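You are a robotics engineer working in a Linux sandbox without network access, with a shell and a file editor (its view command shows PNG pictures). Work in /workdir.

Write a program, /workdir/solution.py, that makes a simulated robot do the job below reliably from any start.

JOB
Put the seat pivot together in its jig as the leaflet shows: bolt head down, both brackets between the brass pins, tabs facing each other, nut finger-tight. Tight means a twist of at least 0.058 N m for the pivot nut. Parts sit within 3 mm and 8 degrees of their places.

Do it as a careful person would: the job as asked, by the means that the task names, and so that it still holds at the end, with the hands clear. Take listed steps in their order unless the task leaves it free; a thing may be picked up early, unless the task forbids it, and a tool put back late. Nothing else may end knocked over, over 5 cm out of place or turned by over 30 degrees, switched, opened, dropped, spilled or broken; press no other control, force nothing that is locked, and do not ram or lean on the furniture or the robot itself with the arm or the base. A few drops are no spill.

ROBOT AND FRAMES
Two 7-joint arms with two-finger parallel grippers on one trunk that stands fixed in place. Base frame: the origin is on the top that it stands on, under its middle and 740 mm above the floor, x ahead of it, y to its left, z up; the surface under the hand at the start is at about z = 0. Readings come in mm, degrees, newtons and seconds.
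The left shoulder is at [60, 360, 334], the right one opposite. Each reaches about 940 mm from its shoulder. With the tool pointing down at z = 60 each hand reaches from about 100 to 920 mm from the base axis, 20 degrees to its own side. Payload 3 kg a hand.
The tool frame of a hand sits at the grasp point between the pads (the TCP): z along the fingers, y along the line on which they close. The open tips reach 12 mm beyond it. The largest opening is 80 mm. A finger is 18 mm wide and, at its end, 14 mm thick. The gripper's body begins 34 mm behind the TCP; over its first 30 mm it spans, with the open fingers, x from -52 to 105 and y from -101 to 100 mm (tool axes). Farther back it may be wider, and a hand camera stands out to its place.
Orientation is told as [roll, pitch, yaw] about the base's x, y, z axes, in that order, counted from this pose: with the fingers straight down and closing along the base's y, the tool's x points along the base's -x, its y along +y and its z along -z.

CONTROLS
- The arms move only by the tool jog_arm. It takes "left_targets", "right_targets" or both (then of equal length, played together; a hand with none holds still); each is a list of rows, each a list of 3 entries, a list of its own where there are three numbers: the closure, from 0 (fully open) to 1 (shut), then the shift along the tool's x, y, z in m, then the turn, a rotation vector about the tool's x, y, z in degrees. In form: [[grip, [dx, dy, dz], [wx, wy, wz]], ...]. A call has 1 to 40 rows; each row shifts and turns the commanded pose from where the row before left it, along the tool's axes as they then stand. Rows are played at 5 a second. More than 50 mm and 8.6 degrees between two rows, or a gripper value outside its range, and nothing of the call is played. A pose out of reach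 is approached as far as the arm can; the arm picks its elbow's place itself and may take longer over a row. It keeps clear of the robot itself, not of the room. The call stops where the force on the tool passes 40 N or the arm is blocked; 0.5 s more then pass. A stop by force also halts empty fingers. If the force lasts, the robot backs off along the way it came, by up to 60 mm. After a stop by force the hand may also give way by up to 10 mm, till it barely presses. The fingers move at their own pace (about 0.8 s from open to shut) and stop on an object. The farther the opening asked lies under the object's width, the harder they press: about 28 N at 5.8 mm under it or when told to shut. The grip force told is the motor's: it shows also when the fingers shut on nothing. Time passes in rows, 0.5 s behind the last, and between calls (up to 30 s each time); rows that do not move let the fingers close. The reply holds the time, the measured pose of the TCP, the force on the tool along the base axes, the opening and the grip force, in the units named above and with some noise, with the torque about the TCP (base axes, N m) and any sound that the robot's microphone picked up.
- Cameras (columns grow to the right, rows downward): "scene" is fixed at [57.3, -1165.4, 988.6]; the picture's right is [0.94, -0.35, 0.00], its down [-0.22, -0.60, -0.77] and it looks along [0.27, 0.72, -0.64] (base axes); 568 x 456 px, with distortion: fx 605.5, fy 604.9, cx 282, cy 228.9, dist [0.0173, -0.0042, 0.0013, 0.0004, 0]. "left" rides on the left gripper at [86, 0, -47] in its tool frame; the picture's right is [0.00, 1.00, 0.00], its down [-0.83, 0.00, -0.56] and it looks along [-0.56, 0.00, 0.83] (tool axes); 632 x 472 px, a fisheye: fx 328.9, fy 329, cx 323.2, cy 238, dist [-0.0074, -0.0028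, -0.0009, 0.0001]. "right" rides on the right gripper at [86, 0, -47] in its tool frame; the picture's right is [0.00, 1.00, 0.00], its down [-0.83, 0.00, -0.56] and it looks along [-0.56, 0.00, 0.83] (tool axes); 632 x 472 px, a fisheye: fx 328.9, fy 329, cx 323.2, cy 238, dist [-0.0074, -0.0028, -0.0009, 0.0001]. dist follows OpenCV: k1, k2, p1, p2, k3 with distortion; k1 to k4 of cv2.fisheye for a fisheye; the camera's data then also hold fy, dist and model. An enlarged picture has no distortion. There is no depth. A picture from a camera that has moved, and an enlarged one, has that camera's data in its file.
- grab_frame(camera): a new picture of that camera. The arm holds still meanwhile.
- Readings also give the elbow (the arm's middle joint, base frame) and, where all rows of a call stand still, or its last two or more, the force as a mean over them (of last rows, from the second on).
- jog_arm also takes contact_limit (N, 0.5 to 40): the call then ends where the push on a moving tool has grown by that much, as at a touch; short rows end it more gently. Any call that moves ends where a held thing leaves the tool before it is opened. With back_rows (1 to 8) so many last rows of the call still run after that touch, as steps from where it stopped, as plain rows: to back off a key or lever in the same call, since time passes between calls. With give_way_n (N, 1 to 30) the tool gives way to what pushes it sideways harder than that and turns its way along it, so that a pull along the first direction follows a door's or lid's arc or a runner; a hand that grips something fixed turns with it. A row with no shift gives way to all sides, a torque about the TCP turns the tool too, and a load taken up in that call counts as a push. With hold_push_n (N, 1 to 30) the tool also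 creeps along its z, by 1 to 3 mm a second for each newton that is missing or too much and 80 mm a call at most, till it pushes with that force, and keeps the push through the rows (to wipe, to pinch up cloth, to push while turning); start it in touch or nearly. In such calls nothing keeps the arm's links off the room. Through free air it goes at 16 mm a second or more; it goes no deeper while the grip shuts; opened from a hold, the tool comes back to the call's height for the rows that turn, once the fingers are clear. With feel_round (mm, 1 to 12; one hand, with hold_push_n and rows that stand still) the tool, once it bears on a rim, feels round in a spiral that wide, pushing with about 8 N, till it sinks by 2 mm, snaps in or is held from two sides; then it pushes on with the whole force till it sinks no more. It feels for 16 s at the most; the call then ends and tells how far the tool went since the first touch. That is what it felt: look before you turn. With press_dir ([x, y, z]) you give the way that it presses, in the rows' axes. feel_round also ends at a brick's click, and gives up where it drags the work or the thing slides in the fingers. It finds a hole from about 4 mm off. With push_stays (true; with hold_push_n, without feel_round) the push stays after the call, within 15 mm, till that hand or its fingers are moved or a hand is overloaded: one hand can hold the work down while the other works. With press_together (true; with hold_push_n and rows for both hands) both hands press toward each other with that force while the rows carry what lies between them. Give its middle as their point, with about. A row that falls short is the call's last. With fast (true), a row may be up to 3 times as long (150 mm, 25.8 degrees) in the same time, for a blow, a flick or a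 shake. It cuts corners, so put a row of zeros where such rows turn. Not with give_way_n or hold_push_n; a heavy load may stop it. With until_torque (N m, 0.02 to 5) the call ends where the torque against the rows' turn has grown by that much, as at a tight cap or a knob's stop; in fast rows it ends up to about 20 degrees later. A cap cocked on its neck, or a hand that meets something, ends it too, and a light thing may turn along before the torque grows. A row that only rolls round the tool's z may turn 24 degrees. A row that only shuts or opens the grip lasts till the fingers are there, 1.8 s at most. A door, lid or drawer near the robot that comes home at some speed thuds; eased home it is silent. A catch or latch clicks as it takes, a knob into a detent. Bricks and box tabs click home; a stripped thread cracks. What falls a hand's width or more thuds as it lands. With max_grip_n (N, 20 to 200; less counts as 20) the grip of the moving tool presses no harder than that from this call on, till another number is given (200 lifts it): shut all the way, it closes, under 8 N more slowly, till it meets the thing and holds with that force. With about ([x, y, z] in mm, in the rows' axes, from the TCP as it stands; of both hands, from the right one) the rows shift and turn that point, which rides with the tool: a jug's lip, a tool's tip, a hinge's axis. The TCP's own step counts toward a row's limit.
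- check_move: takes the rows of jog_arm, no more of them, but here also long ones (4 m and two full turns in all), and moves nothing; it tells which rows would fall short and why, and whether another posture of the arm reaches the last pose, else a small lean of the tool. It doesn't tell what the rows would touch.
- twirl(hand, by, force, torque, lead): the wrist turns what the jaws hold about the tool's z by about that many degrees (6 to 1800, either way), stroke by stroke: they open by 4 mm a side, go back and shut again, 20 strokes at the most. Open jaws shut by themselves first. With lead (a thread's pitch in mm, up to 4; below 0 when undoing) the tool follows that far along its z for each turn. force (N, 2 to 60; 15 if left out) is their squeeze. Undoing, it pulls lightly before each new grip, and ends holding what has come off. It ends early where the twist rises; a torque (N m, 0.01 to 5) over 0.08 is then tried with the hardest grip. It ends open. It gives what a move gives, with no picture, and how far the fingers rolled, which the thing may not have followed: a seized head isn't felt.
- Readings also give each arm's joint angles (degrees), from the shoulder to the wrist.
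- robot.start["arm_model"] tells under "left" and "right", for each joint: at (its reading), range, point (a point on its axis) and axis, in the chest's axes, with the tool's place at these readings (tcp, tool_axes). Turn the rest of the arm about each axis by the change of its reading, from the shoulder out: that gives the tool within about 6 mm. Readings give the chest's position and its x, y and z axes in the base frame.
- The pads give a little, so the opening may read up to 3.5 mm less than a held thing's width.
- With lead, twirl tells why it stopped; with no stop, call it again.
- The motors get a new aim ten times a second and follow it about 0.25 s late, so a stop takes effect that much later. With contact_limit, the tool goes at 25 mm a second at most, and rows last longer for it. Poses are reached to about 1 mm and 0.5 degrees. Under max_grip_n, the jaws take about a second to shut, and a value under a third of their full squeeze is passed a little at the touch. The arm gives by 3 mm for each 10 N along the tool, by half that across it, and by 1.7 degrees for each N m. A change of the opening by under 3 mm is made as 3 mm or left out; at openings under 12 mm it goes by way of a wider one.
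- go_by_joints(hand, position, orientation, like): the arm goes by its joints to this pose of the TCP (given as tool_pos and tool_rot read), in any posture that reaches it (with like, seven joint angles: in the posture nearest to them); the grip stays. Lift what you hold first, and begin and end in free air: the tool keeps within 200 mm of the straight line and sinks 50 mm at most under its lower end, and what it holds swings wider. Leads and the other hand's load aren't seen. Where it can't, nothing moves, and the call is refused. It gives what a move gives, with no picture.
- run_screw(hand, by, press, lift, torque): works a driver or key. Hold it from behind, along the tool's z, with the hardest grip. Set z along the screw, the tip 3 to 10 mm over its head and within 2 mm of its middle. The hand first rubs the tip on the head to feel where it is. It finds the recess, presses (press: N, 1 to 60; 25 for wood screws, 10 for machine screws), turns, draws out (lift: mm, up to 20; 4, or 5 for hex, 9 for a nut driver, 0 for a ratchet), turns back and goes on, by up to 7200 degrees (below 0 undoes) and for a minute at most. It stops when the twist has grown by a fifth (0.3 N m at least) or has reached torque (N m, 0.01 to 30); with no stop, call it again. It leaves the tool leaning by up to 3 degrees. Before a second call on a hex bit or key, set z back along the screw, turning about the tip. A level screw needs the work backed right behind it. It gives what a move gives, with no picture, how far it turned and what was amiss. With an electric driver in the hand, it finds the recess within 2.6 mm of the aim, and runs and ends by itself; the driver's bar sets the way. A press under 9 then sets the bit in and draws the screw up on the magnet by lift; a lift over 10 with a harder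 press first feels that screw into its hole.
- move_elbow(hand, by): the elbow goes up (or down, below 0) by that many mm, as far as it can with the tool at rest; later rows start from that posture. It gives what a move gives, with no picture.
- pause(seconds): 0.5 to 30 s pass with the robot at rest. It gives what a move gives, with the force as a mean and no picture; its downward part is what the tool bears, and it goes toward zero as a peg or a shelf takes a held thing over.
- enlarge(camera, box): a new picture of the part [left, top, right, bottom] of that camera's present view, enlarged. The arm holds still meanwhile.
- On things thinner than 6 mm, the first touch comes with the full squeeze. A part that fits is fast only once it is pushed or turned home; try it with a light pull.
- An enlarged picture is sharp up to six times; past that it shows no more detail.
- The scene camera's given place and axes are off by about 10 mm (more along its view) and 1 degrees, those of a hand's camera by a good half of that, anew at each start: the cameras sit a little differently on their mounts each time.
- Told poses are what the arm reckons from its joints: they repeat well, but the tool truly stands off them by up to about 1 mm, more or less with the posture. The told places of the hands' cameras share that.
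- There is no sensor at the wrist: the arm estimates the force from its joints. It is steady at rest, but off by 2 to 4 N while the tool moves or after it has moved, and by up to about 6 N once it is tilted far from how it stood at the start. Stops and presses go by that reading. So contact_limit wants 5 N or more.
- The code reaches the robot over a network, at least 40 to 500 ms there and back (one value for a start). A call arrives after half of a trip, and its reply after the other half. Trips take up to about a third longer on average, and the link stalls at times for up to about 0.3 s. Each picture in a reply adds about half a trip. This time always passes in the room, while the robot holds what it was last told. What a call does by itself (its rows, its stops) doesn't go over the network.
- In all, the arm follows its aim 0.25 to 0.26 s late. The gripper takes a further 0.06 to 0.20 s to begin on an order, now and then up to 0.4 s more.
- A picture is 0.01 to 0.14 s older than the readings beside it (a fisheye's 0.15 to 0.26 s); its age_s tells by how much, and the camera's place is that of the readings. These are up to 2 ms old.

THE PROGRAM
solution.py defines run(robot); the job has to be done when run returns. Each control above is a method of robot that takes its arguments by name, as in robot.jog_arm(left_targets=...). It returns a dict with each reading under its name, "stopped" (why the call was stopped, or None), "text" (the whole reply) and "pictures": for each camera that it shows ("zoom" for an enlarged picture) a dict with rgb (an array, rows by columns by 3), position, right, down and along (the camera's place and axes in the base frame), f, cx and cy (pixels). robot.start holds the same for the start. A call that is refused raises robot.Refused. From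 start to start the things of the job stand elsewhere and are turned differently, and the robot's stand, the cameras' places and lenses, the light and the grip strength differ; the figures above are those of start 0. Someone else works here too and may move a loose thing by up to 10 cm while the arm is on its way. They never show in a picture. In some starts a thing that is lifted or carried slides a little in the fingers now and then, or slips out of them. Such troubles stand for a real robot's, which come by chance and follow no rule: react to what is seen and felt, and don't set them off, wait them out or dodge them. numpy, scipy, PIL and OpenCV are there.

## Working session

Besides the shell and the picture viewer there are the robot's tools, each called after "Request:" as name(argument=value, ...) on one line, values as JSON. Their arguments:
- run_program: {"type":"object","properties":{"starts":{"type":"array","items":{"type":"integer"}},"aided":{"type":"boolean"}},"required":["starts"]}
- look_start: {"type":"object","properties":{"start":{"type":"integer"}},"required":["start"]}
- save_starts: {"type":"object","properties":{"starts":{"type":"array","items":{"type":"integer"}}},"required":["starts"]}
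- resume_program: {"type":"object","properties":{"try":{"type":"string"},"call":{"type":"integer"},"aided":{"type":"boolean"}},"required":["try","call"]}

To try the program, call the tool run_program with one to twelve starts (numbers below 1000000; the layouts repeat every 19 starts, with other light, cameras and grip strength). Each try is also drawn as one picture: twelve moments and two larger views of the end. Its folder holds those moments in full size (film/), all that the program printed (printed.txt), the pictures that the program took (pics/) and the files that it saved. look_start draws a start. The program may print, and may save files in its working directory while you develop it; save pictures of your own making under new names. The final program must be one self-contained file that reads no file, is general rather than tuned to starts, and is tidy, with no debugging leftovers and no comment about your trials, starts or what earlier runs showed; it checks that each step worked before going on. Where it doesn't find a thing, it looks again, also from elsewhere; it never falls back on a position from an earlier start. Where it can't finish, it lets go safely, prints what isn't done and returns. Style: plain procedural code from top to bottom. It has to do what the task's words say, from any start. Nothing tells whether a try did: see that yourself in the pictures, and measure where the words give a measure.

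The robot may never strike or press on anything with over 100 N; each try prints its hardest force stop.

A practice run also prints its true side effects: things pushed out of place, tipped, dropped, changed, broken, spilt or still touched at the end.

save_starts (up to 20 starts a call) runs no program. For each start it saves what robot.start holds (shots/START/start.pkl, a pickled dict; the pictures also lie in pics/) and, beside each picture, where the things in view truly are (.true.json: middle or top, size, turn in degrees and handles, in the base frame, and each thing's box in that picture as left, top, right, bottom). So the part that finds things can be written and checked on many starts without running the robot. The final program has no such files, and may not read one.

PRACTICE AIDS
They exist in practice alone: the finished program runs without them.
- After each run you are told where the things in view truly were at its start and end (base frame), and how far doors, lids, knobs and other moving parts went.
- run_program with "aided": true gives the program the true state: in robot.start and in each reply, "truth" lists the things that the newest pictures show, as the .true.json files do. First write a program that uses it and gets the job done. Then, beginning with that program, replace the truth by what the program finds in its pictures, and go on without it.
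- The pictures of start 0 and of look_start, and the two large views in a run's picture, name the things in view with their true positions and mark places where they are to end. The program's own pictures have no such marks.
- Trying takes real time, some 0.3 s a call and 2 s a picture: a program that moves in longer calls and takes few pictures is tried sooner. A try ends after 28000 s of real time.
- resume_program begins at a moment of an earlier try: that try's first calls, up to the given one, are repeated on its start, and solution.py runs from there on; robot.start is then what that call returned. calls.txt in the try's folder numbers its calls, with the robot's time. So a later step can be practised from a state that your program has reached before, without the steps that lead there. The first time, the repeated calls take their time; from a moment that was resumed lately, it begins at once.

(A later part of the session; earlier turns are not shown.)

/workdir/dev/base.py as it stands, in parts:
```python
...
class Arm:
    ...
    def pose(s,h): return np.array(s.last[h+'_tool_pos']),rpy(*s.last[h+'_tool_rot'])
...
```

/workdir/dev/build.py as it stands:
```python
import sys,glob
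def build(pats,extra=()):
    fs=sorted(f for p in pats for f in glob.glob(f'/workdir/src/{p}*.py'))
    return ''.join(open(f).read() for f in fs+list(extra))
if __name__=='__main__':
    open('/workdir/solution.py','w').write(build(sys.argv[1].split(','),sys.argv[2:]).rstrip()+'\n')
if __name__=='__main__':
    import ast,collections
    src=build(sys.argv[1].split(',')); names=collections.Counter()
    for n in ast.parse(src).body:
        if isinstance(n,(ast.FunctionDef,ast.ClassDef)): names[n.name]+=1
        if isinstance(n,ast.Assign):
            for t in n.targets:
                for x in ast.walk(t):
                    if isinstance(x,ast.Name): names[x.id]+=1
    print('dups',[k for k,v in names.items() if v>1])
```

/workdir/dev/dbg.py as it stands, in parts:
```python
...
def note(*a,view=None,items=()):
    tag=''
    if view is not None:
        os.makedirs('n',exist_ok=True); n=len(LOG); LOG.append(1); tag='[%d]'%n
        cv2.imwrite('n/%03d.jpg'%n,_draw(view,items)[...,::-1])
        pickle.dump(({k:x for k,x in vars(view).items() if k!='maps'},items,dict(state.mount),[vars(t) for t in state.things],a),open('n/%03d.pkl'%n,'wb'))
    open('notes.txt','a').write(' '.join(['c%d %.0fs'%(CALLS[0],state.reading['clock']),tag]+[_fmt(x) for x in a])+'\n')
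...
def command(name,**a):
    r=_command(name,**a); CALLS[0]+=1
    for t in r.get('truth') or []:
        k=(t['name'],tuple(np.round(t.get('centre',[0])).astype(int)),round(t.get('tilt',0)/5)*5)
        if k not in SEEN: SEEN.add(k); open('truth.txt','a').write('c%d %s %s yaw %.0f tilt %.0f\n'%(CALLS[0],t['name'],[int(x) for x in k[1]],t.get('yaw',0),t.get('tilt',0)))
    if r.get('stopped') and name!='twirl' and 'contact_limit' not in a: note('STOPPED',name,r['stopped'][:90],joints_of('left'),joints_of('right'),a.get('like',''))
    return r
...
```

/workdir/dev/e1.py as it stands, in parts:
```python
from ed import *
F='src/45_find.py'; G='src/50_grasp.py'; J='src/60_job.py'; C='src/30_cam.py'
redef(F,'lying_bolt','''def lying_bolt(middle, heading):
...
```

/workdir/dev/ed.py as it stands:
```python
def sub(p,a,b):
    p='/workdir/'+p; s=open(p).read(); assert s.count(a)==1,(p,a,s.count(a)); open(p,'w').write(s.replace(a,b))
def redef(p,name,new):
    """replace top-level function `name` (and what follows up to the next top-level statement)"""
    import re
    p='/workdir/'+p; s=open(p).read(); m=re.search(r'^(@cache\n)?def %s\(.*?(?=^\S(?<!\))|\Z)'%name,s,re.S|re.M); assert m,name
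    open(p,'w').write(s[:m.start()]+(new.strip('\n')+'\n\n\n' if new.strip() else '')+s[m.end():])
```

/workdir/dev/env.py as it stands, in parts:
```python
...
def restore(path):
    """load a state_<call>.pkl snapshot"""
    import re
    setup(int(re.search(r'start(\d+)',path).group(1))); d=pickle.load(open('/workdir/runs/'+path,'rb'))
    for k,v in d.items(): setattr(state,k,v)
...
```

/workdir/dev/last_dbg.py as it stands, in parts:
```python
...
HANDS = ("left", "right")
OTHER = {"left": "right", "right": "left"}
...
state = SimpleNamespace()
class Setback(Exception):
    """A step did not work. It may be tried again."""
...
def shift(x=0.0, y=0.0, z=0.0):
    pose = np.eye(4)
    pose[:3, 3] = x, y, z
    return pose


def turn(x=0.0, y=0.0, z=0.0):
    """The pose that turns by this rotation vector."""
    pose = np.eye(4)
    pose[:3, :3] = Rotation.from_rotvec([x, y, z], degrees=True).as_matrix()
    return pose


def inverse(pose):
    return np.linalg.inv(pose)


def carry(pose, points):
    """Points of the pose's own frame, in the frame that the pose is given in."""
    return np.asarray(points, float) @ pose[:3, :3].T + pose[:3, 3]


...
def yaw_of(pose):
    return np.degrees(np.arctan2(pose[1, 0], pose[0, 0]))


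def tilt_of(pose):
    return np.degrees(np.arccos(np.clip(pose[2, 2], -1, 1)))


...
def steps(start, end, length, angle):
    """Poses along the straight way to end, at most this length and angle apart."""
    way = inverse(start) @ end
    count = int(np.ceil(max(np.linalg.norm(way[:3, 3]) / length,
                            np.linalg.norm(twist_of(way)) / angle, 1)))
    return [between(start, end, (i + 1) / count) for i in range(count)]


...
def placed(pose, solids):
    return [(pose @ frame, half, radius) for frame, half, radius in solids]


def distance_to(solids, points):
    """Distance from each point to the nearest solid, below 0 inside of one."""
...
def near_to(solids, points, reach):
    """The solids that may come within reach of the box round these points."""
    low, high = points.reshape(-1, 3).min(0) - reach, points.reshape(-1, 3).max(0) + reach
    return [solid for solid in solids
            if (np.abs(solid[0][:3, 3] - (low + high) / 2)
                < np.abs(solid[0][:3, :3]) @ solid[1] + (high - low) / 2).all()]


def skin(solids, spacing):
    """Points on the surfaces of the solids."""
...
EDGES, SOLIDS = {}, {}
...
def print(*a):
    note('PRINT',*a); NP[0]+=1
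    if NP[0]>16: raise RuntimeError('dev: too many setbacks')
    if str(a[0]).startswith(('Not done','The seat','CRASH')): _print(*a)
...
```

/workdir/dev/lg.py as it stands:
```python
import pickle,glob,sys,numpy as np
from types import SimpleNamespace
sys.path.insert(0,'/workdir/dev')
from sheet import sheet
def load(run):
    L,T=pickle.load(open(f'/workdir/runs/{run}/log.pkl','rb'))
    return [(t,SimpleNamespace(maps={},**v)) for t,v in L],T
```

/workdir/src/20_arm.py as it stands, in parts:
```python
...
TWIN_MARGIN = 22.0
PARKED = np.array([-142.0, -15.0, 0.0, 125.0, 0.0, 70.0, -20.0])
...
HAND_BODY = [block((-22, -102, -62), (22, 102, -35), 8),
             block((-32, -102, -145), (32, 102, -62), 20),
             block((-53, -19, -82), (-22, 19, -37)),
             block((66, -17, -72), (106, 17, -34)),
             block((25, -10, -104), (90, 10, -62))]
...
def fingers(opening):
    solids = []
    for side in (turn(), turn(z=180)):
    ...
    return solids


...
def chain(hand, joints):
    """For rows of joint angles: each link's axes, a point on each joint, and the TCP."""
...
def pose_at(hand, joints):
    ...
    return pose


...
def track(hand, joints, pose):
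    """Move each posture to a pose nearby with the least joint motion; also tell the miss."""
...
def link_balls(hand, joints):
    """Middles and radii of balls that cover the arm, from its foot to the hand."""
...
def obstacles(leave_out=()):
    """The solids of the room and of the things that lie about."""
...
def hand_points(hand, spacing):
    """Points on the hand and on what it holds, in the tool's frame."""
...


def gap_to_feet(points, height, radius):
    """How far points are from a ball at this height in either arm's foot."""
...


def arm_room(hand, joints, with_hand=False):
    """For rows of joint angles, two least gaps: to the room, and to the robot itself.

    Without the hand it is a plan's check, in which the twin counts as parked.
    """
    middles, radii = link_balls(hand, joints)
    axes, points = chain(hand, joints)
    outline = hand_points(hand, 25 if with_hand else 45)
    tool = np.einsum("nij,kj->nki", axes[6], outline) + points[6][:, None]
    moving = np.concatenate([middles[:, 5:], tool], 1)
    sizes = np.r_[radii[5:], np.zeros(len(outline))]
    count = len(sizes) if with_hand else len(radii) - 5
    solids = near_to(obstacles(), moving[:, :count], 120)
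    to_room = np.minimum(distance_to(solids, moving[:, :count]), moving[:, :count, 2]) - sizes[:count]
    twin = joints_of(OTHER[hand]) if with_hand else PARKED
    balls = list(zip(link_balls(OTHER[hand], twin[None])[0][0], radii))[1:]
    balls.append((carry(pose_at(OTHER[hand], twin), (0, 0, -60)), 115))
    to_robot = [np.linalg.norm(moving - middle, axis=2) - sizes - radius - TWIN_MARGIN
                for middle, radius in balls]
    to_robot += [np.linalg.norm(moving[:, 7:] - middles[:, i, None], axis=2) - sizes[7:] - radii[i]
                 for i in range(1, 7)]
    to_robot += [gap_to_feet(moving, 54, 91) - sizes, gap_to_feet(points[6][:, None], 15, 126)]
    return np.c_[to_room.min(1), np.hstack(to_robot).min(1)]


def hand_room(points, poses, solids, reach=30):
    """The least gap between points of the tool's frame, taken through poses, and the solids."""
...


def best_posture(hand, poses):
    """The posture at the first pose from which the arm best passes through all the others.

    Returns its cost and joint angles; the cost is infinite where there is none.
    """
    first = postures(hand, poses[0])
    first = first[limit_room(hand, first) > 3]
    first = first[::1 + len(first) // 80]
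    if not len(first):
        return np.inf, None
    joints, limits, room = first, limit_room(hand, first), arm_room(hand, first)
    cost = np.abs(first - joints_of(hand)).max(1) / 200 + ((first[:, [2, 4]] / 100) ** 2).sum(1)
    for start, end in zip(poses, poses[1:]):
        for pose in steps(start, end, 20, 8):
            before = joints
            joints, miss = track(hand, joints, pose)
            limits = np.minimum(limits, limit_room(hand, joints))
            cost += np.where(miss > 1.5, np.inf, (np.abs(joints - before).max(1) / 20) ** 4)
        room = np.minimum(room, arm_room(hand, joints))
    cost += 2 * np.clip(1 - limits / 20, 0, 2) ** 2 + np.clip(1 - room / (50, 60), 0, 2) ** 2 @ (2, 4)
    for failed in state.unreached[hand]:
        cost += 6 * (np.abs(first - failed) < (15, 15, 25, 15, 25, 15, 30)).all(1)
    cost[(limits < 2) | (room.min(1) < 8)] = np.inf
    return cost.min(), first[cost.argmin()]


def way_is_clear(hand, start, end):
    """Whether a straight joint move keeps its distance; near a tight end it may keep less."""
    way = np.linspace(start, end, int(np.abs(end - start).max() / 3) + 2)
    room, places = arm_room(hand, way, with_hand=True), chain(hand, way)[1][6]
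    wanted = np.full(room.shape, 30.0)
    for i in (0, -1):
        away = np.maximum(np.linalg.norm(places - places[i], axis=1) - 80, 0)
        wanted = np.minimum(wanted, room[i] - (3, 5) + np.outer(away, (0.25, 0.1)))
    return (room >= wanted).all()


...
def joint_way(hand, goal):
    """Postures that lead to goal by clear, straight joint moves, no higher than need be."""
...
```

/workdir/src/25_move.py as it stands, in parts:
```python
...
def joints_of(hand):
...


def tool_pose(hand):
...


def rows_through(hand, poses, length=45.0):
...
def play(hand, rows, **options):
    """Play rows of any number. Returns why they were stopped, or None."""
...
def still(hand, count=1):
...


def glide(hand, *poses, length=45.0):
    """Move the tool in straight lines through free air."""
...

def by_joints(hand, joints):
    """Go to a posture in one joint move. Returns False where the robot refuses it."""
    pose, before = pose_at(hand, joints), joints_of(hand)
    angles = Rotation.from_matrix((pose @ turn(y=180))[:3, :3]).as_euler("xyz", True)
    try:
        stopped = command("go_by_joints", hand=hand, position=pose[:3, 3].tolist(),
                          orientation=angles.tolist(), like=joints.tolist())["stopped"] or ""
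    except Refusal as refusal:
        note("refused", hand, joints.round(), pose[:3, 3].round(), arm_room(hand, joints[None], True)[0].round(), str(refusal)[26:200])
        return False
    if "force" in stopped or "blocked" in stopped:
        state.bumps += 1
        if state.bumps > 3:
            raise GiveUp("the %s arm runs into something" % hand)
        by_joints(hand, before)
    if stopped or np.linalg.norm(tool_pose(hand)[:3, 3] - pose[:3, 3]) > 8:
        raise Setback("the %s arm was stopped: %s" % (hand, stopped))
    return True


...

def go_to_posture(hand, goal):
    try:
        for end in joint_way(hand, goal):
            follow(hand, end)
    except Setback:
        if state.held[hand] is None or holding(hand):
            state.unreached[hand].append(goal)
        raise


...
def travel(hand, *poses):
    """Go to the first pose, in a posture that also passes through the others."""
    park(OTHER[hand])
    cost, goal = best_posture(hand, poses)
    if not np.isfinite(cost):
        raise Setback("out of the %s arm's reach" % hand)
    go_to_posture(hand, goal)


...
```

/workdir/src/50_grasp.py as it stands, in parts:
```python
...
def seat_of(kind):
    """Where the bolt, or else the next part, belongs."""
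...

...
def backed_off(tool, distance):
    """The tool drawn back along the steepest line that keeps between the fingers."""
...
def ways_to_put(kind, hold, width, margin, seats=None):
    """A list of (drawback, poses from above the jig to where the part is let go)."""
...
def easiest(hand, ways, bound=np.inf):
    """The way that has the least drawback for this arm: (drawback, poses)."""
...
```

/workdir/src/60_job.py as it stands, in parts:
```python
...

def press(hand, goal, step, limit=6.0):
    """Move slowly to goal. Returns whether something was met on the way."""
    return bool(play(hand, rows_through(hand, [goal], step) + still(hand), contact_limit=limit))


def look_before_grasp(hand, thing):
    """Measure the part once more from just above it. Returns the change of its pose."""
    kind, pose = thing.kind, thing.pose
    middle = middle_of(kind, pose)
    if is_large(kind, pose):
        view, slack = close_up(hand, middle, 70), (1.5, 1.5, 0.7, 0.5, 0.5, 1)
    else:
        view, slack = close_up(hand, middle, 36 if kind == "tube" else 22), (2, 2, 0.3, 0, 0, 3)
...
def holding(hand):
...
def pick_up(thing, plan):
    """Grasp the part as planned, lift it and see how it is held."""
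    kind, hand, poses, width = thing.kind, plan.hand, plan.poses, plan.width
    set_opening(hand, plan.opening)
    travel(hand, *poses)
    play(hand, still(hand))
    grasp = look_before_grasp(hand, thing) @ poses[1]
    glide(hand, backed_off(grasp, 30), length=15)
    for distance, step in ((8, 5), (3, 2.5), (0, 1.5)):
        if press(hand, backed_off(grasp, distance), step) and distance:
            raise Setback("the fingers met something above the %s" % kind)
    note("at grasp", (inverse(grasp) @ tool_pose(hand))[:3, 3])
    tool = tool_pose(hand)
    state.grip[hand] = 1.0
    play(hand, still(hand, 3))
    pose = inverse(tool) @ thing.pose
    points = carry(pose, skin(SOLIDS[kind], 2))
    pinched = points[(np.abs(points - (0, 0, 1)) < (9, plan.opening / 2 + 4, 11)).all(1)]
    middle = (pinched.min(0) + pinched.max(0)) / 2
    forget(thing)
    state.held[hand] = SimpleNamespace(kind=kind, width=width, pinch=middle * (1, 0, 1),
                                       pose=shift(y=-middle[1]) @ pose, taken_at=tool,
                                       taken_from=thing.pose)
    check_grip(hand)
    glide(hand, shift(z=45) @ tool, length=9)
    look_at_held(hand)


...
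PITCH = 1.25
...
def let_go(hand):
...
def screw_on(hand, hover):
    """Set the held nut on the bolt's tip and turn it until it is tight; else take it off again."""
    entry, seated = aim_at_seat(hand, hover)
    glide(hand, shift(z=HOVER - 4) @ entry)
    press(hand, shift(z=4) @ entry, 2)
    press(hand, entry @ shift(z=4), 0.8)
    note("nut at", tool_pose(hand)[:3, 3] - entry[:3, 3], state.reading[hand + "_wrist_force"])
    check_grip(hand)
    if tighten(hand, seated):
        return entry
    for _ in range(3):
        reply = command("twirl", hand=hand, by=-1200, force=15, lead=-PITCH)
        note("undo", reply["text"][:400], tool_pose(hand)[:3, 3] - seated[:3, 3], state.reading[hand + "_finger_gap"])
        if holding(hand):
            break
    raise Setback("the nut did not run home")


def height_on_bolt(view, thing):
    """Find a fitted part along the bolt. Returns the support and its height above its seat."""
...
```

```bash
cd /workdir/dev && cat > p.py <<'E'
from ed import *
sub('src/60_job.py','''        reply = command("twirl", hand=hand, by=-1200, force=15, lead=-PITCH)
        note("undo", reply["text"][:400], tool_pose(hand)[:3, 3] - seated[:3, 3], state.reading[hand + "_finger_gap"])
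        if holding(hand):
            break
    raise''','''        command("twirl", hand=hand, by=-1200, force=15, lead=-PITCH)
        note("undo", tool_pose(hand)[:3, 3] - seated[:3, 3], state.reading[hand + "_finger_gap"])
        if holding(hand):
            break
    else:
        let_go(hand)
        state.lost_at = seated[:3, 3]
    raise''')
E
python3 p.py; cd ..; python3 dev/build.py 0,1,2,3,4,5,6 dev/dbg.py
```

```text
dups ['EDGES', 'SOLIDS']
```

Request:
run_program(starts=[60,61,62,63,64,65,66,67,68,69,70,71], aided=true)

```text
start 60: the program ran to its end; ended at 907 s after 442 calls; force stops 0; side effects: none; picture: runs/042_start60/film.png
truly, at the start (base frame, mm): pivot bolt middle [335.0, 134.0, 58.0], turned -87.0 degrees; lower hinge bracket middle [318.0, -361.0, 36.0], turned -105.0 degrees; leather pivot washer middle [289.0, 132.0, 18.0], turned -87.0 degrees; pivot spacer middle [312.0, -254.0, 6.0], turned 118.0 degrees; pivot tube middle [509.0, 130.0, 24.0], turned 135.0 degrees; pivot spacer middle [470.0, 135.0, 6.0], turned 179.0 degrees; leather pivot washer middle [292.0, 77.0, 18.0], turned -87.0 degrees; upper hinge bracket middle [283.0, -486.0, 31.0], turned -105.0 degrees; pivot nut middle [441.0, 12.0, 5.0], turned -9.0 degrees; leaflet middle [591.0, -241.0, 133.0], turned -95.0 degrees; hardware board middle [319.0, 58.0, 15.0], turned -87.0 degrees
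truly, at the end (base frame, mm): pivot bolt middle [370.0, -130.0, 61.0], turned -152.0 degrees; lower hinge bracket middle [408.0, -162.0, 32.0], turned -89.0 degrees; leather pivot washer middle [370.0, -130.0, 23.0], turned -149.0 degrees; pivot tube middle [370.0, -130.0, 60.0], turned -170.0 degrees; pivot spacer middle [370.0, -130.0, 89.0], turned -125.0 degrees; leather pivot washer middle [370.0, -130.0, 97.0], turned -28.0 degrees; upper hinge bracket middle [407.0, -163.0, 88.0], turned -91.0 degrees; pivot nut middle [370.0, -130.0, 108.0], turned -99.0 degrees
The seat pivot is assembled and its nut is tight.

start 61: the program ran to its end; ended at 766 s after 441 calls; force stops 0; side effects: none; picture: runs/042_start61/film.png
truly, at the start (base frame, mm): pivot bolt middle [390.0, 195.0, 58.0], turned -90.0 degrees; lower hinge bracket middle [440.0, -341.0, 36.0], turned -71.0 degrees; leather pivot washer middle [344.0, 195.0, 18.0], turned -90.0 degrees; pivot spacer middle [432.0, 292.0, 6.0], turned -171.0 degrees; pivot tube middle [208.0, 12.0, 24.0], turned -71.0 degrees; pivot spacer middle [220.0, -149.0, 6.0], turned 80.0 degrees; leather pivot washer middle [344.0, 140.0, 18.0], turned -90.0 degrees; upper hinge bracket middle [513.0, -537.0, 8.0], turned -1.0 degrees; pivot nut middle [280.0, -49.0, 5.0], turned 56.0 degrees; leaflet middle [658.0, -198.0, 133.0], turned -89.0 degrees; bracket rest middle [454.0, -410.0, 21.0], turned -71.0 degrees; hardware board middle [370.0, 120.0, 15.0], turned -90.0 degrees
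truly, at the end (base frame, mm): pivot bolt middle [370.0, -130.0, 61.0], turned -152.0 degrees; lower hinge bracket middle [408.0, -162.0, 32.0], turned -89.0 degrees; leather pivot washer middle [370.0, -130.0, 23.0], turned -164.0 degrees; pivot spacer middle [370.0, -130.0, 89.0], turned 173.0 degrees; pivot tube middle [370.0, -130.0, 60.0], turned -156.0 degrees; leather pivot washer middle [370.0, -130.0, 97.0], turned -151.0 degrees; upper hinge bracket middle [407.0, -164.0, 88.0], turned -91.0 degrees; pivot nut middle [370.0, -130.0, 108.0], turned -47.0 degrees
The seat pivot is assembled and its nut is tight.

start 62: the program ran to its end; ended at 834 s after 425 calls; force stops 0; side effects: none; picture: runs/042_start62/film.png
truly, at the start (base frame, mm): pivot bolt middle [236.0, 174.0, 58.0], turned -62.0 degrees; lower hinge bracket middle [370.0, -349.0, 36.0], turned -102.0 degrees; leather pivot washer middle [196.0, 153.0, 18.0], turned -62.0 degrees; pivot spacer middle [285.0, -189.0, 6.0], turned -171.0 degrees; pivot tube middle [462.0, -109.0, 24.0], turned 0.0 degrees; pivot spacer middle [460.0, -20.0, 6.0], turned 132.0 degrees; leather pivot washer middle [221.0, 104.0, 18.0], turned -62.0 degrees; upper hinge bracket middle [314.0, -536.0, 8.0], turned -50.0 degrees; pivot nut middle [313.0, 33.0, 13.0], turned -140.0 degrees; leaflet middle [621.0, -56.0, 133.0], turned -81.0 degrees
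truly, at the end (base frame, mm): pivot bolt middle [370.0, -130.0, 61.0], turned 27.0 degrees; lower hinge bracket middle [408.0, -162.0, 32.0], turned -89.0 degrees; leather pivot washer middle [370.0, -130.0, 23.0], turned -2.0 degrees; pivot tube middle [370.0, -130.0, 60.0], turned 69.0 degrees; pivot spacer middle [370.0, -130.0, 89.0], turned 68.0 degrees; leather pivot washer middle [370.0, -130.0, 97.0], turned -137.0 degrees; upper hinge bracket middle [407.0, -163.0, 88.0], turned -91.0 degrees; pivot nut middle [370.0, -130.0, 108.0], turned 139.0 degrees
The seat pivot is assembled and its nut is tight.

start 63: the program ran to its end; ended at 977 s after 500 calls; force stops 0; side effects: none; picture: runs/042_start63/film.png
truly, at the start (base frame, mm): pivot bolt middle [291.0, 81.0, 58.0], turned -106.0 degrees; lower hinge bracket middle [389.0, -347.0, 36.0], turned -107.0 degrees; leather pivot washer middle [247.0, 94.0, 18.0], turned -106.0 degrees; pivot spacer middle [191.0, -95.0, 9.0], turned -17.0 degrees; pivot tube middle [484.0, -139.0, 11.0], turned 90.0 degrees; pivot spacer middle [501.0, 147.0, 6.0], turned -3.0 degrees; leather pivot washer middle [231.0, 42.0, 18.0], turned -106.0 degrees; upper hinge bracket middle [360.0, -476.0, 7.0], turned 60.0 degrees; pivot nut middle [258.0, -45.0, 13.0], turned -106.0 degrees; leaflet middle [604.0, -200.0, 133.0], turned -93.0 degrees; bracket rest middle [359.0, -410.0, 21.0], turned -107.0 degrees
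truly, at the end (base frame, mm): pivot bolt middle [370.0, -130.0, 61.0], turned 149.0 degrees; lower hinge bracket middle [408.0, -162.0, 32.0], turned -89.0 degrees; leather pivot washer middle [370.0, -130.0, 23.0], turned -178.0 degrees; pivot spacer middle [370.0, -130.0, 89.0], turned 115.0 degrees; pivot tube middle [370.0, -130.0, 60.0], turned 159.0 degrees; pivot spacer middle [369.0, -130.0, 30.0], turned 56.0 degrees; leather pivot washer middle [370.0, -130.0, 97.0], turned -48.0 degrees; upper hinge bracket middle [407.0, -164.0, 88.0], turned -91.0 degrees; pivot nut middle [370.0, -130.0, 108.0], turned -103.0 degrees
The seat pivot is assembled and its nut is tight.

start 64: the program ran to its end; ended at 849 s after 461 calls; force stops 0; side effects: none; picture: runs/042_start64/film.png
truly, at the start (base frame, mm): pivot bolt middle [284.0, 224.0, 58.0], turned -81.0 degrees; lower hinge bracket middle [351.0, -316.0, 36.0], turned -97.0 degrees; leather pivot washer middle [239.0, 217.0, 18.0], turned -81.0 degrees; pivot spacer middle [426.0, 165.0, 6.0], turned -161.0 degrees; pivot tube middle [427.0, 74.0, 24.0], turned -155.0 degrees; pivot spacer middle [545.0, 157.0, 6.0], turned 107.0 degrees; leather pivot washer middle [248.0, 163.0, 18.0], turned -81.0 degrees; upper hinge bracket middle [343.0, -449.0, 11.0], turned 27.0 degrees; pivot nut middle [320.0, 53.0, 13.0], turned 39.0 degrees; leaflet middle [661.0, -92.0, 133.0], turned -88.0 degrees
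truly, at the end (base frame, mm): pivot bolt middle [370.0, -130.0, 61.0], turned -152.0 degrees; lower hinge bracket middle [408.0, -162.0, 32.0], turned -89.0 degrees; leather pivot washer middle [370.0, -130.0, 97.0], turned -141.0 degrees; pivot spacer middle [370.0, -130.0, 30.0], turned -128.0 degrees; pivot tube middle [370.0, -130.0, 60.0], turned 130.0 degrees; pivot spacer middle [370.0, -130.0, 89.0], turned 165.0 degrees; leather pivot washer middle [370.0, -130.0, 23.0], turned 1.0 degrees; upper hinge bracket middle [408.0, -163.0, 88.0], turned -90.0 degrees; pivot nut middle [370.0, -130.0, 108.0], turned 16.0 degrees
The seat pivot is assembled and its nut is tight.

start 65: the program ran to its end; ended at 985 s after 475 calls; force stops 0; side effects: none; picture: runs/042_start65/film.png
truly, at the start (base frame, mm): pivot bolt middle [327.0, 118.0, 58.0], turned -60.0 degrees; lower hinge bracket middle [333.0, -400.0, 36.0], turned -94.0 degrees; leather pivot washer middle [287.0, 95.0, 18.0], turned -60.0 degrees; pivot spacer middle [241.0, -172.0, 6.0], turned 10.0 degrees; pivot tube middle [388.0, -142.0, 34.0], turned 124.0 degrees; pivot spacer middle [475.0, -119.0, 6.0], turned -55.0 degrees; leather pivot washer middle [314.0, 47.0, 18.0], turned -60.0 degrees; upper hinge bracket middle [352.0, -608.0, 6.0], turned 152.0 degrees; pivot nut middle [395.0, 7.0, 13.0], turned -60.0 degrees; leaflet middle [618.0, -166.0, 133.0], turned -96.0 degrees; hardware board middle [347.0, 43.0, 15.0], turned -60.0 degrees
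truly, at the end (base frame, mm): pivot bolt middle [370.0, -180.0, 61.0], turned -152.0 degrees; lower hinge bracket middle [408.0, -212.0, 32.0], turned -89.0 degrees; leather pivot washer middle [370.0, -180.0, 97.0], turned -16.0 degrees; pivot tube middle [370.0, -180.0, 60.0], turned 139.0 degrees; pivot spacer middle [370.0, -180.0, 89.0], turned -15.0 degrees; leather pivot washer middle [370.0, -180.0, 23.0], turned -154.0 degrees; upper hinge bracket middle [407.0, -213.0, 88.0], turned -91.0 degrees; pivot nut middle [370.0, -180.0, 108.0], turned -100.0 degrees
The seat pivot is assembled and its nut is tight.

start 66: the program ran to its end; ended at 994 s after 503 calls; force stops 0; side effects: none; picture: runs/042_start66/film.png
truly, at the start (base frame, mm): pivot bolt middle [267.0, 292.0, 58.0], turned -69.0 degrees; lower hinge bracket middle [276.0, -300.0, 36.0], turned -110.0 degrees; leather pivot washer middle [225.0, 275.0, 18.0], turned -69.0 degrees; pivot spacer middle [447.0, -45.0, 6.0], turned -77.0 degrees; pivot tube middle [283.0, -64.0, 34.0], turned -60.0 degrees; pivot spacer middle [449.0, 75.0, 6.0], turned -135.0 degrees; leather pivot washer middle [245.0, 224.0, 18.0], turned -69.0 degrees; upper hinge bracket middle [216.0, -498.0, 7.0], turned 112.0 degrees; pivot nut middle [367.0, 27.0, 5.0], turned -98.0 degrees; leaflet middle [586.0, -138.0, 133.0], turned -93.0 degrees; hardware board middle [276.0, 215.0, 15.0], turned -69.0 degrees
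truly, at the end (base frame, mm): pivot bolt middle [320.0, -80.0, 61.0], turned -153.0 degrees; lower hinge bracket middle [358.0, -112.0, 32.0], turned -89.0 degrees; leather pivot washer middle [320.0, -80.0, 23.0], turned -147.0 degrees; pivot spacer middle [320.0, -80.0, 89.0], turned -135.0 degrees; pivot tube middle [320.0, -80.0, 60.0], turned -168.0 degrees; pivot spacer middle [320.0, -80.0, 30.0], turned 168.0 degrees; leather pivot washer middle [320.0, -80.0, 97.0], turned -145.0 degrees; upper hinge bracket middle [357.0, -114.0, 88.0], turned -92.0 degrees; pivot nut middle [320.0, -80.0, 108.0], turned -100.0 degrees
The seat pivot is assembled and its nut is tight.

start 67: the program ran to its end; ended at 976 s after 436 calls; force stops 0; side effects: none; picture: runs/042_start67/film.png
truly, at the start (base frame, mm): pivot bolt middle [374.0, 240.0, 58.0], turned -94.0 degrees; lower hinge bracket middle [302.0, -348.0, 36.0], turned -100.0 degrees; leather pivot washer middle [328.0, 243.0, 18.0], turned -94.0 degrees; pivot spacer middle [228.0, 104.0, 6.0], turned 14.0 degrees; pivot tube middle [126.0, 158.0, 24.0], turned 177.0 degrees; pivot spacer middle [470.0, 112.0, 6.0], turned -23.0 degrees; leather pivot washer middle [325.0, 188.0, 18.0], turned -94.0 degrees; upper hinge bracket middle [299.0, -603.0, 3.0], turned -176.0 degrees; pivot nut middle [387.0, 78.0, 13.0], turned -59.0 degrees; leaflet middle [595.0, -234.0, 133.0], turned -90.0 degrees; hardware board middle [349.0, 167.0, 15.0], turned -94.0 degrees
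truly, at the end (base frame, mm): pivot bolt middle [370.0, -130.0, 61.0], turned -152.0 degrees; lower hinge bracket middle [408.0, -162.0, 32.0], turned -88.0 degrees; leather pivot washer middle [370.0, -130.0, 23.0], turned -28.0 degrees; pivot spacer middle [370.0, -130.0, 30.0], turned -47.0 degrees; pivot tube middle [370.0, -130.0, 60.0], turned 128.0 degrees; pivot spacer middle [370.0, -130.0, 89.0], turned -80.0 degrees; leather pivot washer middle [370.0, -130.0, 97.0], turned -168.0 degrees; upper hinge bracket middle [408.0, -163.0, 88.0], turned -90.0 degrees; pivot nut middle [370.0, -130.0, 108.0], turned -100.0 degrees
The seat pivot is assembled and its nut is tight.

start 68: the program ran to its end; ended at 1080 s after 512 calls; force stops 1, the hardest at 208 N; side effects: none; picture: runs/042_start68/film.png
truly, at the start (base frame, mm): pivot bolt middle [406.0, 191.0, 58.0], turned -89.0 degrees; lower hinge bracket middle [429.0, -387.0, 36.0], turned -71.0 degrees; leather pivot washer middle [360.0, 190.0, 18.0], turned -89.0 degrees; pivot spacer middle [393.0, 293.0, 6.0], turned 129.0 degrees; pivot tube middle [188.0, 164.0, 24.0], turned 40.0 degrees; pivot spacer middle [334.0, -147.0, 16.0], turned 147.0 degrees; leather pivot washer middle [361.0, 135.0, 18.0], turned -89.0 degrees; upper hinge bracket middle [489.0, -514.0, 26.0], turned -103.0 degrees; pivot nut middle [273.0, -58.0, 5.0], turned -156.0 degrees; leaflet middle [626.0, -77.0, 133.0], turned -100.0 degrees; hardware board middle [387.0, 115.0, 15.0], turned -89.0 degrees
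truly, at the end (base frame, mm): pivot bolt middle [370.0, -130.0, 61.0], turned -151.0 degrees; lower hinge bracket middle [408.0, -162.0, 32.0], turned -89.0 degrees; leather pivot washer middle [370.0, -130.0, 97.0], turned -29.0 degrees; pivot spacer middle [370.0, -130.0, 30.0], turned -173.0 degrees; pivot tube middle [370.0, -130.0, 60.0], turned 102.0 degrees; pivot spacer middle [370.0, -130.0, 89.0], turned 26.0 degrees; leather pivot washer middle [370.0, -130.0, 23.0], turned -158.0 degrees; upper hinge bracket middle [407.0, -164.0, 88.0], turned -91.0 degrees; pivot nut middle [370.0, -130.0, 108.0], turned 132.0 degrees
The seat pivot is assembled and its nut is tight.

start 69: the program ran to its end; ended at 1015 s after 464 calls; force stops 0; side effects: none; picture: runs/042_start69/film.png
truly, at the start (base frame, mm): pivot bolt middle [318.0, 221.0, 58.0], turned -59.0 degrees; lower hinge bracket middle [233.0, -251.0, 36.0], turned -68.0 degrees; leather pivot washer middle [279.0, 198.0, 18.0], turned -59.0 degrees; pivot spacer middle [419.0, -271.0, 6.0], turned 57.0 degrees; pivot tube middle [212.0, -147.0, 24.0], turned 133.0 degrees; pivot spacer middle [286.0, -145.0, 6.0], turned -38.0 degrees; leather pivot washer middle [307.0, 151.0, 18.0], turned -59.0 degrees; upper hinge bracket middle [282.0, -371.0, 31.0], turned -68.0 degrees; pivot nut middle [279.0, -66.0, 5.0], turned 146.0 degrees; leaflet middle [611.0, -97.0, 133.0], turned -81.0 degrees; hardware board middle [339.0, 147.0, 15.0], turned -59.0 degrees
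truly, at the end (base frame, mm): pivot bolt middle [370.0, -130.0, 61.0], turned 28.0 degrees; lower hinge bracket middle [408.0, -162.0, 32.0], turned -90.0 degrees; leather pivot washer middle [370.0, -130.0, 23.0], turned -8.0 degrees; pivot spacer middle [370.0, -130.0, 89.0], turned 39.0 degrees; pivot tube middle [370.0, -130.0, 60.0], turned 55.0 degrees; pivot spacer middle [370.0, -130.0, 30.0], turned -128.0 degrees; leather pivot washer middle [370.0, -130.0, 97.0], turned -150.0 degrees; upper hinge bracket middle [407.0, -164.0, 88.0], turned -91.0 degrees; pivot nut middle [370.0, -130.0, 108.0], turned 75.0 degrees
The seat pivot is assembled and its nut is tight.

start 70: the program ran to its end; ended at 988 s after 479 calls; force stops 0; side effects: none; picture: runs/042_start70/film.png
truly, at the start (base frame, mm): pivot bolt middle [370.0, 229.0, 58.0], turned -94.0 degrees; lower hinge bracket middle [309.0, -346.0, 36.0], turned -64.0 degrees; leather pivot washer middle [324.0, 232.0, 18.0], turned -94.0 degrees; pivot spacer middle [307.0, -186.0, 6.0], turned -61.0 degrees; pivot tube middle [198.0, 19.0, 24.0], turned -60.0 degrees; pivot spacer middle [435.0, 65.0, 6.0], turned 148.0 degrees; leather pivot washer middle [320.0, 177.0, 18.0], turned -94.0 degrees; upper hinge bracket middle [393.0, -510.0, 7.0], turned 34.0 degrees; pivot nut middle [285.0, -35.0, 5.0], turned 10.0 degrees; leaflet middle [570.0, -182.0, 133.0], turned -87.0 degrees; hardware board middle [345.0, 156.0, 15.0], turned -94.0 degrees
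truly, at the end (base frame, mm): pivot bolt middle [370.0, -130.0, 61.0], turned -153.0 degrees; lower hinge bracket middle [408.0, -162.0, 32.0], turned -89.0 degrees; leather pivot washer middle [370.0, -130.0, 23.0], turned -19.0 degrees; pivot spacer middle [370.0, -130.0, 89.0], turned -34.0 degrees; pivot tube middle [370.0, -130.0, 60.0], turned -135.0 degrees; pivot spacer middle [370.0, -130.0, 30.0], turned -155.0 degrees; leather pivot washer middle [370.0, -130.0, 97.0], turned -46.0 degrees; upper hinge bracket middle [407.0, -164.0, 88.0], turned -91.0 degrees; pivot nut middle [370.0, -130.0, 108.0], turned -44.0 degrees
The seat pivot is assembled and its nut is tight.

start 71: the program ran to its end; ended at 931 s after 444 calls; force stops 0; side effects: none; picture: runs/042_start71/film.png
truly, at the start (base frame, mm): pivot bolt middle [340.0, 145.0, 58.0], turned -90.0 degrees; lower hinge bracket middle [402.0, -374.0, 36.0], turned -90.0 degrees; leather pivot washer middle [294.0, 145.0, 18.0], turned -90.0 degrees; pivot spacer middle [209.0, -17.0, 6.0], turned 94.0 degrees; pivot tube middle [370.0, -90.0, 24.0], turned 171.0 degrees; pivot spacer middle [437.0, -69.0, 6.0], turned 105.0 degrees; leather pivot washer middle [294.0, 90.0, 18.0], turned -90.0 degrees; upper hinge bracket middle [434.0, -548.0, 4.0], turned -47.0 degrees; pivot nut middle [344.0, 15.0, 13.0], turned -90.0 degrees; leaflet middle [595.0, -174.0, 133.0], turned -92.0 degrees; bracket rest middle [392.0, -444.0, 21.0], turned -90.0 degrees; hardware board middle [320.0, 70.0, 15.0], turned -90.0 degrees
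truly, at the end (base frame, mm): pivot bolt middle [320.0, -180.0, 61.0], turned -152.0 degrees; lower hinge bracket middle [358.0, -212.0, 32.0], turned -89.0 degrees; leather pivot washer middle [320.0, -180.0, 97.0], turned -150.0 degrees; pivot spacer middle [320.0, -180.0, 30.0], turned 16.0 degrees; pivot tube middle [320.0, -180.0, 60.0], turned 109.0 degrees; pivot spacer middle [320.0, -180.0, 89.0], turned 44.0 degrees; leather pivot washer middle [320.0, -180.0, 23.0], turned -29.0 degrees; upper hinge bracket middle [358.0, -213.0, 88.0], turned -90.0 degrees; pivot nut middle [320.0, -180.0, 108.0], turned -159.0 degrees
The seat pivot is assembled and its nut is tight.
```

```bash
cd /workdir; grep -h "PRINT\|STOPPED\|refused" runs/042_start*/notes.txt | grep -v "assembled" | cut -c1-130 | sed 's/^c[0-9]* [0-9]*s *//' | sort | uniq -c | sort -rn | head -20; grep -n -B5 -A4 STOPPED runs/042_start68/notes.txt | cut -c1-330
```

```text
      3 refused left [71. 56.  2. 58. -2. 66. 23.] [ 298. -383.  157.] [113.  30.] it found no way there; nothing moved
      3 refused left [  73.   56.   -3.   42.   -7.   58. -156.] [ 357. -451.  311.] [228.  57.] it found no way there; nothing
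      3 refused left [  71.   56.    3.   43.   -3.   81. -117.] [ 303. -390.  256.] [244.  53.] it found no way there; nothing
      2 PRINT Trying another view: the left arm may not go there
      2 PRINT Setback with the spacer: the spacer is no longer where it was
      2 PRINT Moving the spacer to a better place
      1 refused right [-24.  -8.  17. 145.  79.  20. -88.] [ 566. -440.  269.] [ 80. 236.] it found no way there; nothing moved
      1 refused left [70. 56.  4. 58.  0. 65. 33.] [ 296. -388.  153.] [106.  48.] it found no way there; nothing moved
      1 refused left [-38.  59.  92. 132.  18.  28.  87.] [ 373. -126.  330.] [160. 196.] it found no way there; nothing moved
      1 refused left [  73.   62.   -3.   47.   -8.   49. -154.] [ 360. -457.  218.] [180.  58.] it found no way there; nothing
      1 refused left [  70.   55.    3.   45.   -2.   80. -107.] [ 306. -390.  258.] [245.  57.] it found no way there; nothing
      1 STOPPED jog_arm stopped in row 6 (left hand): the held thing left the tool; the commanded pose is now the  [ 87.3  33.6
      1 STOPPED go_by_joints stopped (left hand): the force on the tool passed its limit at 208 N (the readings are fro [ 69.   
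      1 PRINT The upper bracket did not go in; aiming anew
      1 PRINT Setback with the upper bracket: the upper bracket is no longer where it was
      1 PRINT Setback with the spacer: the left hand did not get there: stopped in row 6 (left hand): the held thing left the t
      1 PRINT Setback with clearing the jig: the left arm was stopped: stopped (left hand): the force on the tool passed its lim
      1 PRINT Moving the tube to a better place
      1 PRINT Looking for the washer again
4-c79 137s  rest [0.753, 0.474]
5-c79 137s  ===== clear cpu 70 real 448
6-c83 175s [0] small 1 [(np.float64(1.23), 'spacer', 0), (np.float64(0.67), 'nut', 180), (np.float64(0.64), 'nut', 180)] [ 334.78 -147.33   15.68]
7-c83 175s  grasp cost 6.75
8-c83 175s  PRINT Moving the spacer to a better place
9:c94 206s  STOPPED go_by_joints stopped (left hand): the force on the tool passed its limit at 208 N (the readings are fro [ 69.   26.   -1.3 119.  -48.5  42.7 -57. ] [-136.9  -15.2   -4.7  125.2   -1.2   69.7  -19. ] [70.75726494230804, 29.400979888542878, -3.7443039500877546, 119.7577980911477, -49.228138819919394, 38.2447847
10-c95 209s  PRINT Setback with clearing the jig: the left arm was stopped: stopped (left hand): the force on the tool passed its limit at 208 N (the readings are from after the stop); the commanded pose is now the measured one
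11-c95 209s  ===== clear cpu 79 real 538
12-c108 237s [1] small 1 [(np.float64(1.25), 'spacer', 0), (np.float64(0.65), 'nut', 180), (np.float64(0.64), 'nut', 180)] [ 334.58 -147.27   15.58]
13-c108 237s  grasp cost 6.60
```

```bash
cd /workdir && sed -n 9p runs/042_start68/notes.txt | cut -c300-420; sed -n '84,96p' runs/042_start68/calls.txt | tr '\n' ';'; grep "^c9[0-9]" runs/042_start68/truth.txt; cd dev; cat > t.py <<'E'
from env import *
restore('042_start68/state_79.pkl')
print([(t.kind,t.pose[:3,3].round().tolist(),round(yaw_of(t.pose))) for t in state.things])
for j in ([69,26,-1.3,119,-48.5,42.7,-57],[70.76,29.4,-3.74,119.76,-49.2,38.2,-57]):
    j=np.array(j); T=pose_at('left',j); print(T[:3,3],180-tilt_of(T),T[:3,:3].round(2).tolist(),arm_room('left',j[None],True))
    P=carry(T,skin(HAND_BODY+fingers(26),4))
    for t in state.things:
        d=distance_to(placed(t.pose,SOLIDS[t.kind]),P)
        m,r=link_balls('left',j[None]); e=distance_to(placed(t.pose,SOLIDS[t.kind]),m[0])-r
        if min(d.min(),e.min())<45: print('  ',t.kind,d.min().round(),carry(inverse(T),P[d.argmin()]),e.min().round(),e.argmin())
E
python3 t.py
```

```text
9.228138819919394, 38.24478474712012, -55.0]
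84 180.8 s jog_arm;85 182.2 s go_by_joints;86 184.9 s go_by_joints;87 188.2 s go_by_joints;88 191.4 s go_by_joints;89 192.5 s go_by_joints;90 194.4 s go_by_joints;91 198.2 s go_by_joints;92 201.7 s go_by_joints;93 204.6 s go_by_joints;94 206.4 s go_by_joints;95 208.7 s go_by_joints;96 214.5 s go_by_joints;[('leaflet', [625.0, -76.0, 0.0], -100), ('jig', [370.0, -129.0, 0.0], -90), ('board', [387.0, 115.0, 0.0], -89), ('rest', [442.0, -455.0, 0.0], -71), ('bolt', [406.0, 190.0, 108.0], -89), ('lower bracket', [384.0, -365.0, 21.0], -71), ('upper bracket', [459.0, -472.0, 13.0], -103), ('tube', [188.0, 164.0, 24.0], 2), ('spacer', [393.0, 292.0, 5.0], 0), ('spacer', [335.0, -148.0, 15.0], 0), ('nut', [274.0, -59.0, 4.0], 47), ('washer', [360.0, 134.0, 18.0], 0), ('washer', [360.0, 189.0, 18.0], 0)]
[ 333.7 -155.8  113. ] 31.278800579765488 [[0.82, 0.28, 0.5], [0.24, -0.96, 0.15], [0.52, 0.0, -0.85]] [[  21.2 -110.1]]
   jig -0.0 [ 9.  16.5 12. ] 121.0 15
[ 328.1 -149.4   77.4] 29.957763396777864 [[0.84, 0.25, 0.48], [0.21, -0.97, 0.14], [0.5, -0.02, -0.87]] [[  15.7 -108.8]]
   jig 4.0 [ 9.  23.5 12. ] 96.0 15
   spacer 42.0 [-9. 13. 12.] 162.0 15
```

```bash
cd /workdir/dev && cat > p.py <<'E'
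from ed import *
redef('src/20_arm.py','arm_room','''def arm_room(hand, joints, with_hand=False):
    """For rows of joint angles, two least gaps: to the room, and to the robot itself.

    Without the hand it is a plan's check, in which the twin counts as parked.
    """
    middles, radii = link_balls(hand, joints)
    axes, points = chain(hand, joints)

    def with_outline(outline):
        tool = np.einsum("nij,kj->nki", axes[6], outline) + points[6][:, None]
        return np.concatenate([middles[:, 5:], tool], 1), np.r_[radii[5:], np.zeros(len(outline))]

    moving, sizes = with_outline(hand_points(hand, 12) if with_hand else np.zeros((0, 3)))
    solids = near_to(obstacles(), moving, 120)
    to_room = np.minimum(distance_to(solids, moving), moving[..., 2]) - sizes
    moving, sizes = with_outline(hand_points(hand, 25 if with_hand else 45))
    twin = joints_of(OTHER[hand]) if with_hand else PARKED
    balls = list(zip(link_balls(OTHER[hand], twin[None])[0][0], radii))[1:]
    balls.append((carry(pose_at(OTHER[hand], twin), (0, 0, -60)), 115))
    to_robot = [np.linalg.norm(moving - middle, axis=2) - sizes - radius - TWIN_MARGIN
                for middle, radius in balls]
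    to_robot += [np.linalg.norm(moving[:, 7:] - middles[:, i, None], axis=2) - sizes[7:] - radii[i]
                 for i in range(1, 7)]
    to_robot += [gap_to_feet(moving, 54, 91) - sizes, gap_to_feet(points[6][:, None], 15, 126)]
    return np.c_[to_room.min(1), np.hstack(to_robot).min(1)]
''')
sub('src/20_arm.py','''    way = np.linspace(start, end, int(np.abs(end - start).max() / 3) + 2)
    room, places = arm_room(hand, way, with_hand=True), chain(hand, way)[1][6]
    wanted = np.full(room.shape, 30.0)
    for i in (0, -1):
        away = np.maximum(np.linalg.norm(places - places[i], axis=1) - 80, 0)
        wanted = np.minimum(wanted, room[i] - (3, 5) + np.outer(away, (0.25, 0.1)))
    return (room >= wanted).all()
''','''    way = np.linspace(start, end, int(np.abs(end - start).max() / 2) + 2)
    places, wanted = chain(hand, way)[1][6], np.full((len(way), 2), 30.0)
    for place, room in zip(places[[0, -1]], arm_room(hand, way[[0, -1]], with_hand=True)):
        away = np.maximum(np.linalg.norm(places - place, axis=1)[:, None] - (40, 80), 0)
        wanted = np.minimum(wanted, room - (np.clip(room[0] / 6, 0.5, 3), 5) + away * (0.15, 0.1))
    return all((arm_room(hand, way[first::4], with_hand=True) >= wanted[first::4]).all()
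               for first in (2, 0, 1, 3) if first < len(way))
''')
sub('src/20_arm.py','''def best_posture(''','''def open_air(hand, pose):
    """The lowest pose, straight over this one, at which the hand is well clear of everything."""
    points, solids = hand_points(hand, 6), obstacles()
    for height in range(0, 130, 10):
        if hand_room(points, [shift(z=height) @ pose], solids) > 21:
            return shift(z=height) @ pose
    return pose


def best_posture(''')
sub('src/60_job.py','''def press(hand, goal, step, limit=6.0):
    """Move slowly to goal. Returns whether something was met on the way."""
    return bool(play(hand, rows_through(hand, [goal], step) + still(hand), contact_limit=limit))


''','')
sub('src/25_move.py','''def by_joints(''','''def press(hand, goal, step, limit=6.0):
    """Move slowly to goal. Returns whether something was met on the way."""
    return bool(play(hand, rows_through(hand, [goal], step) + still(hand), contact_limit=limit))


def creep(hand, goal):
    """Move slowly to goal, close past things."""
    if np.linalg.norm((goal - tool_pose(hand))[:3, 3]) > 5 and press(hand, goal, 5, 10):
        raise Setback("the %s hand was stopped on its way" % hand)


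def by_joints(''')
sub('src/25_move.py','''def go_to_posture(hand, goal):
    try:
''','''def go_to_posture(hand, goal):
    creep(hand, open_air(hand, tool_pose(hand)))
    try:
''')
sub('src/25_move.py','''    cost, goal = best_posture(hand, poses)
    if not np.isfinite(cost):
        raise Setback("out of the %s arm's reach" % hand)
    go_to_posture(hand, goal)
''','''    cost, goal = best_posture(hand, (open_air(hand, poses[0]), *poses))
    if not np.isfinite(cost):
        raise Setback("out of the %s arm's reach" % hand)
    go_to_posture(hand, goal)
    creep(hand, poses[0])
''')
sub('src/60_job.py','''    glide(hand, backed_off(grasp, 30), length=15)
    for distance, step in ((8, 5), (3, 2.5), (0, 1.5)):''','''    for distance, step in ((30, 5), (8, 5), (3, 2.5), (0, 1.5)):''')
E
python3 p.py; cat > t.py <<'E'
from env import *
import glob,random
random.seed(1)
fs=sorted(glob.glob('../runs/042_start*/state_*.pkl')); n=0
for f in fs:
    restore(f[8:])
    hs=[h for h in HANDS if state.held[h] is not None]
    if not hs or random.random()>0.25: continue
    h=hs[0]; held=state.held[h]; kind=held.kind; t=time.time()
    seats = [seat_of(kind) @ turn(z=yaw) for yaw in range(0, 360, 60)] if kind == "bolt" else None
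    poses=easiest(h,ways_to_put(kind,inverse(held.pose),held.width,0,seats))[1]
    a=open_air(h,tool_pose(h)); b=open_air(h,poses[0]); t1=time.time()
    c,g=best_posture(h,(b,*poses)); j=joints_of(h)[None]
    for p in steps(tool_pose(h),a,20,8): j=track(h,j,p)[0]
    state.reading=dict(state.reading); state.reading[h+'_joint angles']=j[0]
    try: w=len(joint_way(h,g))
    except Setback as e: w=e
    print(f[12:19],kind,round((a-tool_pose(h))[2,3]),round((b-poses[0])[2,3]),round(c,1),w,round(time.time()-t1,1),end=' | ')
E
python3 t.py
```

```text
start60 lower bracket 0 10 0.3 3 0.3 | start60 bolt 0 20 0.2 1 0.2 | start61 bolt 0 20 0.2 1 0.2 | start61 tube 0 10 0.5 3 0.4 | start61 upper bracket 0 10 0.8 3 0.5 | start62 washer 0 10 0.6 1 0.2 | start62 spacer 40 10 0.4 3 0.3 | start62 upper bracket 10 10 0.8 3 0.7 | start62 bolt 0 10 0.8 1 0.3 | start63 bolt 0 20 0.5 1 0.2 | start63 spacer 0 10 0.6 3 0.3 | start63 tube 0 10 1.0 3 1.0 | start63 spacer 0 10 1.1 3 0.5 | start63 nut 0 10 0.4 3 0.4 | start64 tube 0 10 0.3 3 0.3 | start64 upper bracket 10 10 1.1 3 0.7 | start66 spacer 0 10 0.2 3 0.3 | start66 tube 10 10 0.5 4 1.8 | start66 upper bracket 10 10 1.0 4 2.3 | start67 nut 0 10 0.1 3 0.3 | start68 bolt 0 20 0.2 1 0.1 | start68 spacer 0 10 0.6 3 0.4 | start69 spacer 10 10 0.5 3 0.4 | start70 washer 0 10 0.7 1 0.3 | start71 lower bracket 0 10 0.2 3 0.3 | start71 tube 0 10 1.7 3 0.4 | 
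```

```bash
cd /workdir; python3 dev/build.py 0,1,2,3,4,5,6 dev/dbg.py
```

```text
dups ['EDGES', 'SOLIDS']
```

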